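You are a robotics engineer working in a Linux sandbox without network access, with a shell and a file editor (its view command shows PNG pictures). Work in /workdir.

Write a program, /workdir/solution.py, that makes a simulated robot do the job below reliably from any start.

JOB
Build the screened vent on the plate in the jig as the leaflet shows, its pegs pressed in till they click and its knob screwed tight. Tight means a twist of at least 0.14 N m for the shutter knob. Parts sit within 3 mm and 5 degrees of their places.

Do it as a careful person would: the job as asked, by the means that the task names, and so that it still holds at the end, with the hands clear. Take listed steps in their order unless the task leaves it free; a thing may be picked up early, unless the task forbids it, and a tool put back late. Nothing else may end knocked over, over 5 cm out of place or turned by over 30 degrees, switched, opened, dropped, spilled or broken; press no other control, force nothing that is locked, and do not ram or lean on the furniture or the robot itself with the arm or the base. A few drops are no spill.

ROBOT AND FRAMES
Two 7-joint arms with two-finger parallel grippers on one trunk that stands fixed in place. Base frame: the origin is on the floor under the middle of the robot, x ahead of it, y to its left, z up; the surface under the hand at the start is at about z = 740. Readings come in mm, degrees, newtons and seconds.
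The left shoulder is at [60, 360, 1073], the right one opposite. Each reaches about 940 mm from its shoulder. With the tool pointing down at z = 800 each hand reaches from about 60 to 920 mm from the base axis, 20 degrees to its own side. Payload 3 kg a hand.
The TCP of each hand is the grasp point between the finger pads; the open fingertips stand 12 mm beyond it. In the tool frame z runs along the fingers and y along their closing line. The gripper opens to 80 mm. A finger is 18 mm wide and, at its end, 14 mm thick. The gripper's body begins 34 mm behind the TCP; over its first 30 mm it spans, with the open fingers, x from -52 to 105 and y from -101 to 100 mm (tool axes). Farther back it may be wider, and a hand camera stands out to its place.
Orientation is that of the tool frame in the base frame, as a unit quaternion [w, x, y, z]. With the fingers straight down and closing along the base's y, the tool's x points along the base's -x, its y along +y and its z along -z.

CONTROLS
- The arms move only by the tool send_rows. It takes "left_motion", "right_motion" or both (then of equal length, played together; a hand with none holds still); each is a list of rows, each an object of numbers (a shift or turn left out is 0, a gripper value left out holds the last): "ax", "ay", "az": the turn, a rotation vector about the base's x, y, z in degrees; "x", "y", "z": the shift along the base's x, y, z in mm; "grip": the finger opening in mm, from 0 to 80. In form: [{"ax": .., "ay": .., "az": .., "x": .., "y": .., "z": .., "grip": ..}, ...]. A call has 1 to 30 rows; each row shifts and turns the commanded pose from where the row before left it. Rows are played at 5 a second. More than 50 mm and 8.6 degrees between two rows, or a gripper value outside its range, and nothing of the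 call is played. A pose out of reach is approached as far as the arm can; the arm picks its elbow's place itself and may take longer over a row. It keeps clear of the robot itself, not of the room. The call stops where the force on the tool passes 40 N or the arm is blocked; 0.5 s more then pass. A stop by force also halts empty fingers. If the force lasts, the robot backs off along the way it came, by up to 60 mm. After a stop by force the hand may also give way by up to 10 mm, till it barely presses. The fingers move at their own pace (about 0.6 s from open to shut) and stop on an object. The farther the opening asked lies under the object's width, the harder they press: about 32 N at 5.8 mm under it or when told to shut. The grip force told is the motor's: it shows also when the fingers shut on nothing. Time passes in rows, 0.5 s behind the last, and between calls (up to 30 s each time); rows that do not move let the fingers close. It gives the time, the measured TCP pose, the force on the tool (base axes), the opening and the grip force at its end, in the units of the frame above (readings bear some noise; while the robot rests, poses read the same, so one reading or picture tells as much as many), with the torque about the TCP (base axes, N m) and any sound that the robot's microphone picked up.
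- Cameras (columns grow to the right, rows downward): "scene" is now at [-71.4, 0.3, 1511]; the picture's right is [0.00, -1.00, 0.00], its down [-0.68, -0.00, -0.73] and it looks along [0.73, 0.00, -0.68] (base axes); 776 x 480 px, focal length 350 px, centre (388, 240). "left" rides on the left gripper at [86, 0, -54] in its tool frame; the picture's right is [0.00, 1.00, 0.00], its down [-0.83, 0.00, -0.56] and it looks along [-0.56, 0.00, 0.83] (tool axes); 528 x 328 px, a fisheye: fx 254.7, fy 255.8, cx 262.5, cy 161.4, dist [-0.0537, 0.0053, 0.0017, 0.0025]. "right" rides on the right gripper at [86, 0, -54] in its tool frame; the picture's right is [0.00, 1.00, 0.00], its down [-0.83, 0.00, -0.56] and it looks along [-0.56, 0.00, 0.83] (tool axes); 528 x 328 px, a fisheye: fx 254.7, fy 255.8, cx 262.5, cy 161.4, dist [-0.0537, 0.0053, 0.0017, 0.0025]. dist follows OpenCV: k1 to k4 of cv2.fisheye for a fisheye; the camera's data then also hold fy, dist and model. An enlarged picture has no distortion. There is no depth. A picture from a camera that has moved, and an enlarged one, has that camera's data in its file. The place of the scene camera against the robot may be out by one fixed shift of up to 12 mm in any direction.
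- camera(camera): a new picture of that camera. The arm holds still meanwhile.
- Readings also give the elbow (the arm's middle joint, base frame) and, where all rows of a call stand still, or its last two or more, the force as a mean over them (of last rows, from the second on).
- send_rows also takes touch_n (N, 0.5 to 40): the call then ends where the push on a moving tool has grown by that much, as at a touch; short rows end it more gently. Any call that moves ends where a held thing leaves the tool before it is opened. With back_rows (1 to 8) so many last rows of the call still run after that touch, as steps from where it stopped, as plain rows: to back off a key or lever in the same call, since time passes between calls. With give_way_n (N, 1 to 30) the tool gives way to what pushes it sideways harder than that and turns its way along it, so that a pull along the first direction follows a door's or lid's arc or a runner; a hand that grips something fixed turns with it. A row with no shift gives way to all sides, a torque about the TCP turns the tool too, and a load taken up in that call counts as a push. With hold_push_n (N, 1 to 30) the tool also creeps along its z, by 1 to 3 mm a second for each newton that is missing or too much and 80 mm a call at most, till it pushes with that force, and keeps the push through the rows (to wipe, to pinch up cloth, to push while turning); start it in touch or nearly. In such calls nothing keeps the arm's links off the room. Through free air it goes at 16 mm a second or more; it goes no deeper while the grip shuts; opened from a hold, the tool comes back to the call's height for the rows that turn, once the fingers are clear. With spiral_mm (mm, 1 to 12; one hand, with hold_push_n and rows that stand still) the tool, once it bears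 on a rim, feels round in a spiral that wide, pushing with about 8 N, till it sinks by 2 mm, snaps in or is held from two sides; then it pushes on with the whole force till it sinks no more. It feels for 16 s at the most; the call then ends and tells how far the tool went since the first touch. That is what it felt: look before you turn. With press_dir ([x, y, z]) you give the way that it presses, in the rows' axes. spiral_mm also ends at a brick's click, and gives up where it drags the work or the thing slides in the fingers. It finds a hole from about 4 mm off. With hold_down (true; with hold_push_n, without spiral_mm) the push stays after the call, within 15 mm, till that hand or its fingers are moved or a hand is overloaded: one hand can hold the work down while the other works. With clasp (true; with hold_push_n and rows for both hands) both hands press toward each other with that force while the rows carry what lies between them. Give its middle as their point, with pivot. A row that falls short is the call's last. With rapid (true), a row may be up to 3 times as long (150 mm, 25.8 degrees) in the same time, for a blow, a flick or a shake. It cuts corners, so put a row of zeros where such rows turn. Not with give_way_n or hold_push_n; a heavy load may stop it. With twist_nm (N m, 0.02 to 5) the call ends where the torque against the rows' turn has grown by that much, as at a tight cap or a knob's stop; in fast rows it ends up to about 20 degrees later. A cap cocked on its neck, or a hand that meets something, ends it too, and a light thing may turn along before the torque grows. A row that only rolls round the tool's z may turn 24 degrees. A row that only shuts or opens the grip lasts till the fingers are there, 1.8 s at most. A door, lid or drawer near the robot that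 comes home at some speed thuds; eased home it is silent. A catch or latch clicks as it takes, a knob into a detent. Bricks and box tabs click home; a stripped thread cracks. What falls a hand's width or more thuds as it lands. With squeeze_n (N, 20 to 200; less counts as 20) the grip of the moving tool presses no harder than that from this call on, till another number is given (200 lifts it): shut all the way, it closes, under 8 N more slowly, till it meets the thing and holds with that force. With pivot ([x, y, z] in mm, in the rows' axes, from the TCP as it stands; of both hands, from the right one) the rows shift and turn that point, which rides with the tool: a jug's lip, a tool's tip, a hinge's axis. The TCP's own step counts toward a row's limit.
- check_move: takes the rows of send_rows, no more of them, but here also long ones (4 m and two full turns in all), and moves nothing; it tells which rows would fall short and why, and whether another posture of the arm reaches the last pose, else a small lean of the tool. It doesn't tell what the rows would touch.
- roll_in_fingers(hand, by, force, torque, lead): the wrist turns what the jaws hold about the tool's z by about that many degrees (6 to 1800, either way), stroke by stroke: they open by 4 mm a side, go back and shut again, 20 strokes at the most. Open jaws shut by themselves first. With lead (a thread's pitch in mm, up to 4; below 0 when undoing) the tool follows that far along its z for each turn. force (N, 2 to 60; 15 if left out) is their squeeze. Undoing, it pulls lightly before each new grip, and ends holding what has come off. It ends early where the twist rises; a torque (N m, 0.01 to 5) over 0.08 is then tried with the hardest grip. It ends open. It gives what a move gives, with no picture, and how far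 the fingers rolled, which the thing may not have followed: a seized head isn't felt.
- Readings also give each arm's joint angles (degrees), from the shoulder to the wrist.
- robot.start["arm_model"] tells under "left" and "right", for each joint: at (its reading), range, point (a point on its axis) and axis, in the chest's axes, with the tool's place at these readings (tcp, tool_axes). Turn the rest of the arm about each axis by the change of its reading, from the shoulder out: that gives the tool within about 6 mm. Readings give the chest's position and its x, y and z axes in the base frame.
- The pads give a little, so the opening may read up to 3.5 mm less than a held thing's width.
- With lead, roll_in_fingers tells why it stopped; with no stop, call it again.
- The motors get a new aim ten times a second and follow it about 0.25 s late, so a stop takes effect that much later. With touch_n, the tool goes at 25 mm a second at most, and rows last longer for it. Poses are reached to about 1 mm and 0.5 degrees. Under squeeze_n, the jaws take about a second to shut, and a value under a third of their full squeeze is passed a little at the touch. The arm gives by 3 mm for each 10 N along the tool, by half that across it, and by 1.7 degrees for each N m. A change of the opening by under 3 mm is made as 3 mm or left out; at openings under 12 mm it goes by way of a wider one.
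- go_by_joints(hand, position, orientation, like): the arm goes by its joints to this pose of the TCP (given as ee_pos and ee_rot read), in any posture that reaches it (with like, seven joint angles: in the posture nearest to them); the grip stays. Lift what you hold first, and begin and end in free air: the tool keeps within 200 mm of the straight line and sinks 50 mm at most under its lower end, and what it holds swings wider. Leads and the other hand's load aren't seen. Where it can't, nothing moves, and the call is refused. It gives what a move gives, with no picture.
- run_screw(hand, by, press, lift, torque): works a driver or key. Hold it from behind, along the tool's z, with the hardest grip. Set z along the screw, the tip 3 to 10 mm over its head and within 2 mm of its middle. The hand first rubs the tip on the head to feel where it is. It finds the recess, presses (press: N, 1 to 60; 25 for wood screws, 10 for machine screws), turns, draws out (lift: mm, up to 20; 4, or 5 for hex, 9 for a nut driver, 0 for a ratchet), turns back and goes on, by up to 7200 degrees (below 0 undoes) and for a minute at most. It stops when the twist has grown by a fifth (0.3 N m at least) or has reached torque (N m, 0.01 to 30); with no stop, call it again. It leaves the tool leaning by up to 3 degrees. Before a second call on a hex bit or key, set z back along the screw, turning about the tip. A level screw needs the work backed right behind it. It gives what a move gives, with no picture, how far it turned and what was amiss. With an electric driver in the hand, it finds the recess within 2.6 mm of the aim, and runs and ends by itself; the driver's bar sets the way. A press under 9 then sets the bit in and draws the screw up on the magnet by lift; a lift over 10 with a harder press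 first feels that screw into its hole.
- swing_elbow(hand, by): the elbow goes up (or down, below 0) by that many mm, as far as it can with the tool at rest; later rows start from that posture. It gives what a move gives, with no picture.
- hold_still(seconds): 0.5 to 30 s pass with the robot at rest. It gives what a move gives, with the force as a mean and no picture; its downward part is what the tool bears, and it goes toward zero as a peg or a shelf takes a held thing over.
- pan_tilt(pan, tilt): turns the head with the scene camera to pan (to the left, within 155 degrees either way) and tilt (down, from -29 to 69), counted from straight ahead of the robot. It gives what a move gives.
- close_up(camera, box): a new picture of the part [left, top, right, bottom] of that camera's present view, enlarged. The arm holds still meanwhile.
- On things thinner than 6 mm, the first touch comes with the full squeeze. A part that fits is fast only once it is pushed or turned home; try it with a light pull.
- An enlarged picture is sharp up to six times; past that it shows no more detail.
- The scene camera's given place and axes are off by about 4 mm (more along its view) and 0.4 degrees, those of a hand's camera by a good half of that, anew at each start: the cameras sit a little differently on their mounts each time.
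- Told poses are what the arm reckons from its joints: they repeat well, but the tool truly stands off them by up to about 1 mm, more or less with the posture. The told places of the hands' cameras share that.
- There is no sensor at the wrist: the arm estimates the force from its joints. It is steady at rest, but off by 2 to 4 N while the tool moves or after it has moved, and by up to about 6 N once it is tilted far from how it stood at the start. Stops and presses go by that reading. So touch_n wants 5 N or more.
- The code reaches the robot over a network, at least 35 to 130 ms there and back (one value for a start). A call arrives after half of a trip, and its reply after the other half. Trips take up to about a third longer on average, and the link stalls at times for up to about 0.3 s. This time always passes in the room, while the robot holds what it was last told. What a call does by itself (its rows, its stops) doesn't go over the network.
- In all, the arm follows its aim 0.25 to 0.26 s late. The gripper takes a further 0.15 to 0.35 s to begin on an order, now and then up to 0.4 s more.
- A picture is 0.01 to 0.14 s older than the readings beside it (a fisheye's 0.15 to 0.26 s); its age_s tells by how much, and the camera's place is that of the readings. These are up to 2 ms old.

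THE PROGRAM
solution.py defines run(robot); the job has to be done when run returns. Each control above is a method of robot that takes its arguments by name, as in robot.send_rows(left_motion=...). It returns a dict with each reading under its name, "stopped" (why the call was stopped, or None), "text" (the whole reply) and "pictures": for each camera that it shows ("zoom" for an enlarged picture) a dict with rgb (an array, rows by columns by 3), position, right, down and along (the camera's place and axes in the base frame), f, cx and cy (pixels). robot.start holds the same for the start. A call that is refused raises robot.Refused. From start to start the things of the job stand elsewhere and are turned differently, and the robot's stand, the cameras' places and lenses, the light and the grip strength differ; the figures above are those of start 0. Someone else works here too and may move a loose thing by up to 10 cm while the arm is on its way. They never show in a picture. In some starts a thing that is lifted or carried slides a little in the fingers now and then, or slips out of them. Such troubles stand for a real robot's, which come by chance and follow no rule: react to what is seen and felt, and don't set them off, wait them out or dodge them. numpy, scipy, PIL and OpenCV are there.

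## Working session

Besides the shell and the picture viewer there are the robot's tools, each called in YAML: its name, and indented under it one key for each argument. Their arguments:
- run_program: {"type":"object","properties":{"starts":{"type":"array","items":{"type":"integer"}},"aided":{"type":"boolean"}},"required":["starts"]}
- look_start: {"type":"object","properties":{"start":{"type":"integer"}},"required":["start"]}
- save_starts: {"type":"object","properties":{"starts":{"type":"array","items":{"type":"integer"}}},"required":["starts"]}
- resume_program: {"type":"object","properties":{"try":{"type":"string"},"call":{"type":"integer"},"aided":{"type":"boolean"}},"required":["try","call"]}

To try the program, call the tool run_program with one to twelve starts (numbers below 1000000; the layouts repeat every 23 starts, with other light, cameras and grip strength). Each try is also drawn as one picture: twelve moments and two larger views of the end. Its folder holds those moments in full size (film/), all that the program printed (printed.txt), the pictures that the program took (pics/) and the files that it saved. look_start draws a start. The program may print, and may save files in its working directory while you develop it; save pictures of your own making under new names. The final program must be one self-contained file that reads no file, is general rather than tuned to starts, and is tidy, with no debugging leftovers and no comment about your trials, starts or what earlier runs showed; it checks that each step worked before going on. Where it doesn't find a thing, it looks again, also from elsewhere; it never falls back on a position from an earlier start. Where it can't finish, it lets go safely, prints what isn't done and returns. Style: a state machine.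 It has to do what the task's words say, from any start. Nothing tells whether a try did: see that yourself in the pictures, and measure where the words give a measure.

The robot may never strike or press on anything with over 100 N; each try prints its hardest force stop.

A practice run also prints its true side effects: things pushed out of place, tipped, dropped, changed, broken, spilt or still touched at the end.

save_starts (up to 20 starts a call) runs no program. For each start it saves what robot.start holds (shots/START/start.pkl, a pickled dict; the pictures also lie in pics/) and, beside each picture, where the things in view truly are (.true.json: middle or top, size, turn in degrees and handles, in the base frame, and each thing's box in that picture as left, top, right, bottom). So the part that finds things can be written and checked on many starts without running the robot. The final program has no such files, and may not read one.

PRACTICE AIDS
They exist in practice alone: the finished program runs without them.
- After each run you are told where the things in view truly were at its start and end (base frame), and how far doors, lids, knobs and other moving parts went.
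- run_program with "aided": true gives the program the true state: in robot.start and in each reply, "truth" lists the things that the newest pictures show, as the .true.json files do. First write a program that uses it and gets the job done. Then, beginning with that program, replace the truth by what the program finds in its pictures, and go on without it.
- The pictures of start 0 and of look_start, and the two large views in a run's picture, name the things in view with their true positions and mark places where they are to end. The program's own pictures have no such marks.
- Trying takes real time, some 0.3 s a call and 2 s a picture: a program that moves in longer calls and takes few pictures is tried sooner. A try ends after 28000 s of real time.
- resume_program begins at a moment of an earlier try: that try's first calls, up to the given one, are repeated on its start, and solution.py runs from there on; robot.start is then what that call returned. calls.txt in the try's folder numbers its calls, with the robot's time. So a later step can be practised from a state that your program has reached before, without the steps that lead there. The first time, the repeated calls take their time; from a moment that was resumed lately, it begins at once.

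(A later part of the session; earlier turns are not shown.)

View /tmp/a.png

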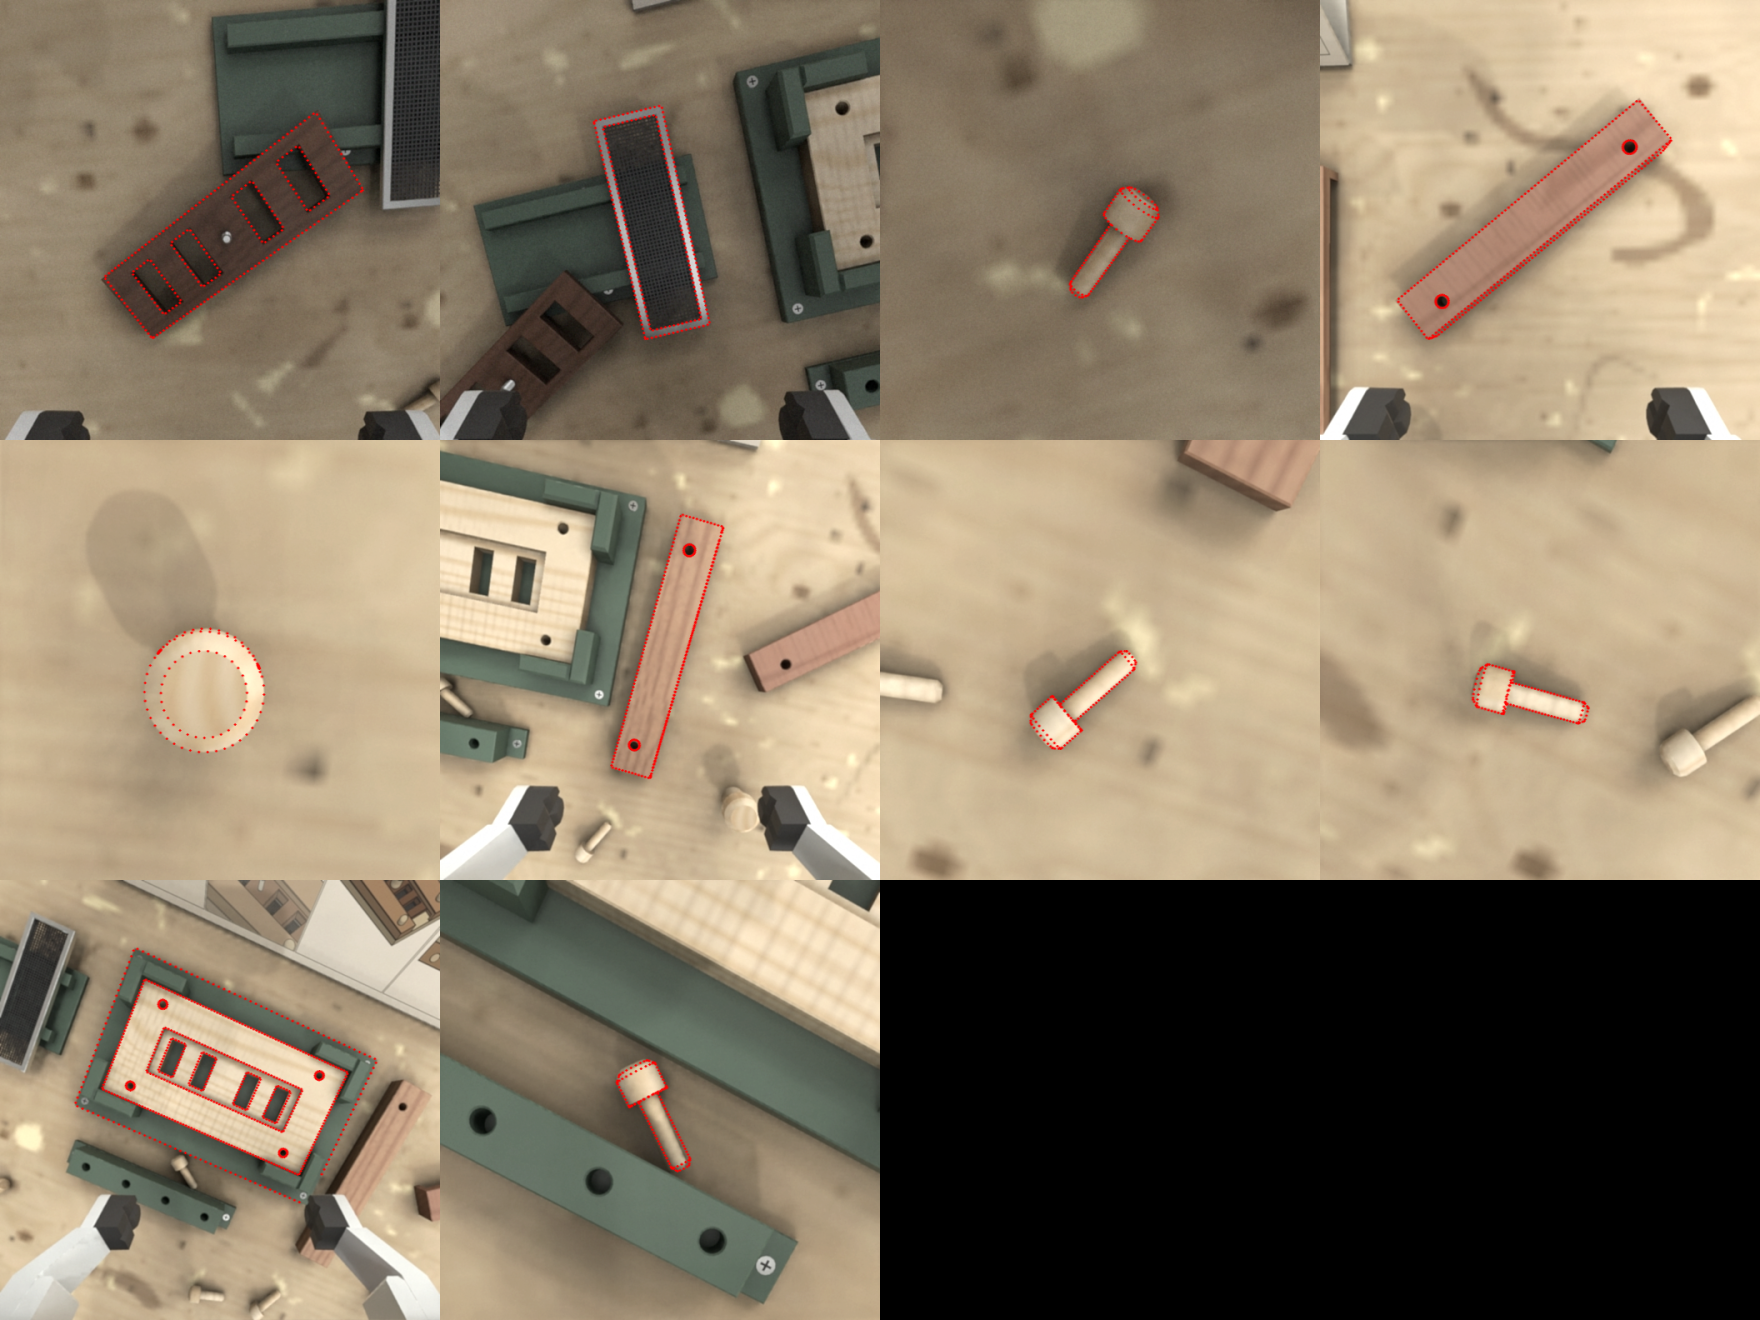

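```bash
cd /workdir && ls -la . src dev data && cat src/a_geometry.py src/b_shapes.py
```

```text
.:
total 44
drwxr-xr-x  9 agent agent 4096 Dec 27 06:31 .
drwxr-xr-x 22 root  root  4096 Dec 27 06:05 ..
drwxr-xr-x  2 agent agent 4096 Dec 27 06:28 data
drwxr-xr-x  3 agent agent 4096 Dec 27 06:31 dev
drwxr-xr-x  2 agent agent 4096 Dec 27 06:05 pics
drwxr-xr-x 15 agent agent 4096 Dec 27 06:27 runs
drwxr-xr-x 22 agent agent 4096 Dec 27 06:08 shots
-rw-r--r--  1 agent agent 2333 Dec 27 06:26 solution.py
drwxr-xr-x  2 agent agent 4096 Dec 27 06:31 src
drwxr-xr-x  3 agent agent 4096 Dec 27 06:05 start0

data:
total 182424
drwxr-xr-x 2 agent agent     4096 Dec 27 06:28 .
drwxr-xr-x 9 agent agent     4096 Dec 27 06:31 ..
-rw-r--r-- 1 agent agent 23452402 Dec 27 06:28 0.pkl
-rw-r--r-- 1 agent agent 23452402 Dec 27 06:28 24.pkl
-rw-r--r-- 1 agent agent 23452402 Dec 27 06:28 26.pkl
-rw-r--r-- 1 agent agent 22615352 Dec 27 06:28 27.pkl
-rw-r--r-- 1 agent agent 23452402 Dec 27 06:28 28.pkl
-rw-r--r-- 1 agent agent 23452402 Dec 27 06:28 30.pkl
-rw-r--r-- 1 agent agent 23452402 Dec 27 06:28 34.pkl
-rw-r--r-- 1 agent agent 23452402 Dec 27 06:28 41.pkl

dev:
total 28
drwxr-xr-x 3 agent agent 4096 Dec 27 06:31 .
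drwxr-xr-x 9 agent agent 4096 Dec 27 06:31 ..
drwxr-xr-x 2 agent agent 4096 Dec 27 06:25 __pycache__
-rw-r--r-- 1 agent agent 1319 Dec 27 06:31 core.py
-rw-r--r-- 1 agent agent 3574 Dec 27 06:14 lib.py
-rw-r--r-- 1 agent agent  416 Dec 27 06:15 mont.py
-rw-r--r-- 1 agent agent 1193 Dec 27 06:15 viz.py

src:
total 36
drwxr-xr-x 2 agent agent 4096 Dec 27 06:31 .
drwxr-xr-x 9 agent agent 4096 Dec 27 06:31 ..
-rw-r--r-- 1 agent agent 5180 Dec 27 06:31 a_geometry.py
-rw-r--r-- 1 agent agent 6732 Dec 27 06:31 b_shapes.py
-rw-r--r-- 1 agent agent 8847 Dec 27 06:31 c_vision.py
"""Builds the screened vent on the plate in the jig: screen, shutter, two guides, four pegs, knob.

Things are found by fitting their edges in enlarged pictures. Grasps are chosen by reach and clearance.
Lengths are in mm and angles in degrees; a pose is a 4 x 4 matrix.
"""
import itertools

import cv2
import numpy as np
from scipy import fft, ndimage
from scipy.spatial.transform import Rotation

# ---------------------------------------------------------------- geometry

X, Y, Z = np.eye(3)


def unit(v):
    return v / np.maximum(np.linalg.norm(v, axis=-1, keepdims=True), 1e-9)


def turn(vector):
    return Rotation.from_rotvec(np.asarray(vector, float), degrees=True).as_matrix()


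def turn_vector(rotation):
    return Rotation.from_matrix(rotation).as_rotvec(degrees=True)


def pose(position=(0, 0, 0), rotation=np.eye(3)):
    result = np.eye(4)
    result[:3, :3], result[:3, 3] = rotation, position
    return result


def inverse(t):
    return pose(-t[:3, :3].T @ t[:3, 3], t[:3, :3].T)


def apply(t, points):
    return np.asarray(points, float) @ t[:3, :3].T + t[:3, 3]


def shifted(t, shift):
    return pose(t[:3, 3] + shift, t[:3, :3])


def turned(t, vector, about):
    """The pose turned by a rotation vector about a point."""
    rotation = turn(vector)
    return pose(about + rotation @ (t[:3, 3] - about), rotation @ t[:3, :3])


def heading(v):
    return np.degrees(np.arctan2(v[..., 1], v[..., 0]))


def direction(angle):
    return np.array([np.cos(np.radians(angle)), np.sin(np.radians(angle)), 0.0])


def wrap(angle):
    return (angle + 180) % 360 - 180


def angle_between(a, b):
    return np.degrees(np.arccos(np.clip(unit(a) @ unit(b), -1, 1)))


def least_turn(a, b):
    """The smallest rotation vector that brings direction a to direction b."""
    return unit(np.cross(a, b)) * angle_between(a, b)


class Boxes:
    """Oriented boxes: middles, axes (as columns) and half sizes."""

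    def __init__(self, middle, axes, half):
        self.middle, self.axes, self.half = middle, axes, half

    @classmethod
    def spanning(cls, *spans):
        """Upright boxes, each given as (x0, x1, y0, y1, z0, z1)."""
        spans = np.array(spans, float).reshape(-1, 3, 2)
        return cls(spans.mean(2), np.tile(np.eye(3), (len(spans), 1, 1)), np.abs(np.diff(spans)[..., 0]) / 2)

    def __len__(self):
        return len(self.middle)

    def __getitem__(self, which):
        return Boxes(self.middle[which], self.axes[which], self.half[which])

    def __add__(self, other):
        return Boxes(*(np.concatenate(pair) for pair in
                       ((self.middle, other.middle), (self.axes, other.axes), (self.half, other.half))))

    def at(self, t):
        return Boxes(apply(t, self.middle), t[:3, :3] @ self.axes, self.half)

    def grown(self, by):
        return Boxes(self.middle, self.axes, self.half + by)

    def corners(self):
        signs = np.array(list(itertools.product((-1, 1), repeat=3)))
        return self.middle[:, None] + np.einsum("bij,bkj->bki", self.axes, signs * self.half[:, None])

    def local(self, points):
        return np.einsum("pbi,bij->pbj", np.reshape(points, (-1, 1, 3)) - self.middle, self.axes)

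    def distance(self, points):
        """Distance of every point from every box."""
        return np.linalg.norm(np.maximum(np.abs(self.local(points)) - self.half, 0), axis=2)

    def hide(self, points, eye):
        """Which of the points lie behind a box as seen from the eye."""
        start = self.local(points)
        way = self.local(eye) - start
        way[np.abs(way) < 1e-9] = 1e-9
        a, b = (-self.half - start) / way, (self.half - start) / way
        enter, leave = np.minimum(a, b).max(2), np.maximum(a, b).min(2)
        return ((enter < leave) & (leave > 0) & (enter < 1)).any(1)

    def clearance(self, poses, others, horizon=30.0):
        """For each pose of these boxes, their least separation from the others, at most the horizon."""
        poses = np.reshape(poses, (-1, 4, 4))
        middle = (np.einsum("kij,bj->kbi", poses[:, :3, :3], self.middle) + poses[:, None, :3, 3]).reshape(-1, 3)
        axes = (poses[:, None, :3, :3] @ self.axes).reshape(-1, 3, 3)
        half = np.tile(self.half, (len(poses), 1))
        extent = np.einsum("bij,bj->bi", np.abs(axes), half)
        other_extent = np.einsum("bij,bj->bi", np.abs(others.axes), others.half)
        apart = (np.abs(middle[:, None] - others.middle) - extent[:, None] - other_extent).max(2)
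        mine, theirs = np.nonzero(apart < horizon)
        a, b = axes[mine].transpose(0, 2, 1), others.axes[theirs].transpose(0, 2, 1)
        tests = unit(np.concatenate([a, b, np.cross(a[:, :, None], b[:, None]).reshape(-1, 9, 3)], 1))
        gap = (np.abs(tests @ (middle[mine] - others.middle[theirs])[..., None])
               - np.abs(tests @ axes[mine]) @ half[mine, :, None]
               - np.abs(tests @ others.axes[theirs]) @ others.half[theirs, :, None])[..., 0]
        gap[np.linalg.norm(tests, axis=2) < 0.5] = -np.inf
        least = np.full(len(poses), horizon)
        np.minimum.at(least, mine // len(self), gap.max(1))
        return least


NOTHING = Boxes.spanning()


# ---------------------------------------------------------------- shapes


def line(a, b, spacing=3.0):
    """Points along an edge, with its direction."""
    a, b = np.array(a, float), np.array(b, float)
    count = max(2, int(np.linalg.norm(b - a) / spacing))
    points = a + (b - a) * ((np.arange(count) + 0.5) / count)[:, None]
    return np.hstack([points, np.tile(unit(b - a), (count, 1))])


def rectangle(x0, x1, y0, y1, z, spacing=3.0):
    corners = [(x0, y0, z), (x1, y0, z), (x1, y1, z), (x0, y1, z)]
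    return np.vstack([line(corners[i - 1], corners[i], spacing) for i in range(4)])


def ring(x, y, z, radius, count=16):
    angles = np.arange(count) * 2 * np.pi / count
    c, s, zero = np.cos(angles), np.sin(angles), np.zeros(count)
    return np.stack([x + radius * c, y + radius * s, z + zero, -s, c, zero], 1)


def block(x0, x1, y0, y1, z0, z1, spacing=3.0):
    return np.vstack([rectangle(x0, x1, y0, y1, z, spacing) for z in (z0, z1)]
                     + [line((x, y, z0), (x, y, z1), spacing) for x in (x0, x1) for y in (y0, y1)])


class Shape:
    """A rigid thing: the boxes that hold it, its edges, and the (z, radius) profile of a turned part of it."""

    def __init__(self, name, boxes, edges=(), profile=(), screens=None):
        self.name, self.boxes = name, boxes
        self.edges = np.vstack([np.zeros((0, 6)), *edges])
        self.profile = np.reshape(profile, (-1, 2)).astype(float)
        self.screens = (boxes if screens is None else screens).grown(-0.15)
        self.radius = np.linalg.norm(boxes.corners(), axis=2).max()

    def outline(self, eye):
        """The points and directions of the edges that show from an eye in the shape's own frame."""
        edges = np.vstack([self.edges, *self._turned_edges(eye)])
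        hidden = self.screens.hide(edges[:, :3], eye)
        if len(self.profile):
            rays = edges[:, None, :3] + unit(eye - edges[:, :3])[:, None] * np.geomspace(0.7, 45, 22)[:, None]
            radius = np.interp(rays[..., 2], *self.profile.T, left=0, right=0)
            hidden |= (np.hypot(rays[..., 0], rays[..., 1]) < radius - 0.12).any(1)
        return edges[~hidden, :3], edges[~hidden, 3:]

    def _turned_edges(self, eye):
        for z, radius in self.profile:
            yield ring(0, 0, z, radius, int(radius * 2.5) + 4)
        for (z0, r0), (z1, r1) in zip(self.profile, self.profile[1:]):
            cosine = (r0 + (r1 - r0) / (z1 - z0) * (eye[2] - z0)) / max(np.hypot(*eye[:2]), 1e-6)
            if abs(cosine) < 1 and z1 - z0 > 1:
                for side in (-1, 1):
                    out = direction(heading(eye) + side * np.degrees(np.arccos(cosine)))
                    yield line(out * r0 + Z * z0, out * r1 + Z * z1, 1.2)


SIDES = (-1, 1)
SLOTS = (-59, -25, 25, 59)
HOLE_X, HOLE_Y = 43.0, 85.0
SCREEN_THICK, SHUTTER_THICK, STUD_HIGH, GUIDE_THICK = 5.0, 10.0, 12.0, 18.0
GUIDE_HOLE = 3.5
PEG_HEAD, PEG_LONG = 12.0, 42.0
KNOB_HIGH, KNOB_WAIST = 37.0, 28.0

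# The jig's frame lies in the middle of the plate's top, x across the plate and away from the robot.
PLATE_HIGH = 28.0
POSTS = [span for a in SIDES for b in SIDES for span in
         ((a * 57.8, a * 70, b * 70, b * 122.3, -16, 10), (a * 29.5, a * 70, b * 110.3, b * 122.3, -16, 10))]
JIG = Shape(
    "jig",
    Boxes.spanning((-88, 88, -140, 140, -PLATE_HIGH, -16), (-57.5, 57.5, -110, 110, -16, 0), *POSTS),
    [rectangle(-57.5, 57.5, -110, 110, 0), rectangle(-88, 88, -140, 140, -16, 6),
     rectangle(-23.6, 23.6, -75.6, 75.6, 0)]
    + [ring(a * HOLE_X, b * HOLE_Y, 0, 4.3) for a in SIDES for b in SIDES]
    + [rectangle(-18, 18, y - 8, y + 8, -5.5) for y in SLOTS],
    screens=Boxes.spanning((-88, 88, -140, 140, -PLATE_HIGH, -16), *POSTS,
                           *[(a * 23.6, a * 57.5, -110, 110, -16, 0) for a in SIDES],
                           *[(-57.5, 57.5, b * 75.6, b * 110, -16, 0) for b in SIDES]))

# The other frames lie in the middle of the thing's underside, x along its length.
RACK = Shape("rack", Boxes.spanning((-85, 85, -14, 14, 0, 28), (-100, 100, -14, 14, 0, 6)),
             [rectangle(-85, 85, -14, 14, 28), rectangle(-100, 100, -14, 14, 6)]
             + [ring(x, 0, 28, 4.6, 10) for x in (-67.5, -22.5, 22.5, 67.5)])
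STAND = Shape("stand", Boxes.spanning((-80, 80, -45, 45, 0, 5), *[(-72, 72, a * 24, a * 36, 5, 14) for a in SIDES]),
              [rectangle(-80, 80, -45, 45, 5)] + [rectangle(-72, 72, a * 24, a * 36, 14, 6) for a in SIDES])
SCREEN = Shape("screen", Boxes.spanning((-75, 75, -23, 23, 0, SCREEN_THICK)),
               [block(-75, 75, -23, 23, 0, SCREEN_THICK), rectangle(-70, 70, -18, 18, SCREEN_THICK)])
SHUTTER = Shape("shutter",
                Boxes.spanning((-85, 85, -27, 27, 0, SHUTTER_THICK),
                               (-3, 3, -3, 3, SHUTTER_THICK, SHUTTER_THICK + STUD_HIGH)),
                [block(-85, 85, -27, 27, 0, SHUTTER_THICK)]
                + [rectangle(x - 8, x + 8, -18, 18, SHUTTER_THICK) for x in SLOTS])
GUIDE = Shape("guide", Boxes.spanning((-110, 110, -18, 18, 0, GUIDE_THICK)),
              [rectangle(-110, 110, -18, 18, GUIDE_THICK), line((-110, 18, 0), (110, 18, 0)),
               line((-104, -18, 11), (104, -18, 11))]
              + [line((x, y, 0), (x, y, GUIDE_THICK)) for x in (-110, 110) for y in (-18, 18)]
              + [line((x, -18, 0), (x, 18, 0)) for x in (-110, 110)]
              + [ring(a * HOLE_Y, GUIDE_HOLE, GUIDE_THICK, 4.7, 24) for a in SIDES])
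KNOB = Shape("knob", Boxes.spanning((-11, 11, -11, 11, 0, 18), (-15.5, 15.5, -15.5, 15.5, 18, KNOB_HIGH)),
             profile=[(0, 11), (17, 10), (22.5, 15.5), (33.5, 15.5), (KNOB_HIGH, 11)], screens=NOTHING)

# A peg's frame lies in the middle of its head, z pointing away from its tip.
PEG_TIP = PEG_LONG - PEG_HEAD / 2
PEG = Shape("peg", Boxes.spanning((-8, 8, -8, 8, -6, 6), (-4, 4, -4, 4, -PEG_TIP, -6)),
            profile=[(-PEG_TIP, 2.6), (2 - PEG_TIP, 4), (-6.01, 4), (-6, 8), (4, 8), (6, 6)], screens=NOTHING)


def finger_boxes(gap):
    return Boxes.spanning(*[(-wide, wide, side * (gap / 2 + y0), side * (gap / 2 + y1), z0, z1)
                            for wide, y0, y1, z0, z1 in ((9, 0, 14, -6.5, 12), (10, 7, 20, -15, -6.5),
                                                         (10.5, 10, 25.5, -36, -15))
                            for side in SIDES])


HAND_BODY = Boxes.spanning((-20, 20, -102, 102, -50, -34), (-31, 31, -104, 104, -125, -50),
                           (-53, -28, -18, 18, -85, -44), (-50, 50, -85, 85, -190, -113),
                           (-70, 70, -70, 70, -290, -190))
CAMERA_BODY = Boxes.spanning((72, 108, -15, 15, -85, -49), (20, 75, -6, 6, -98, -66))


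def hand_boxes(gap):
    return finger_boxes(gap) + HAND_BODY + CAMERA_BODY
```

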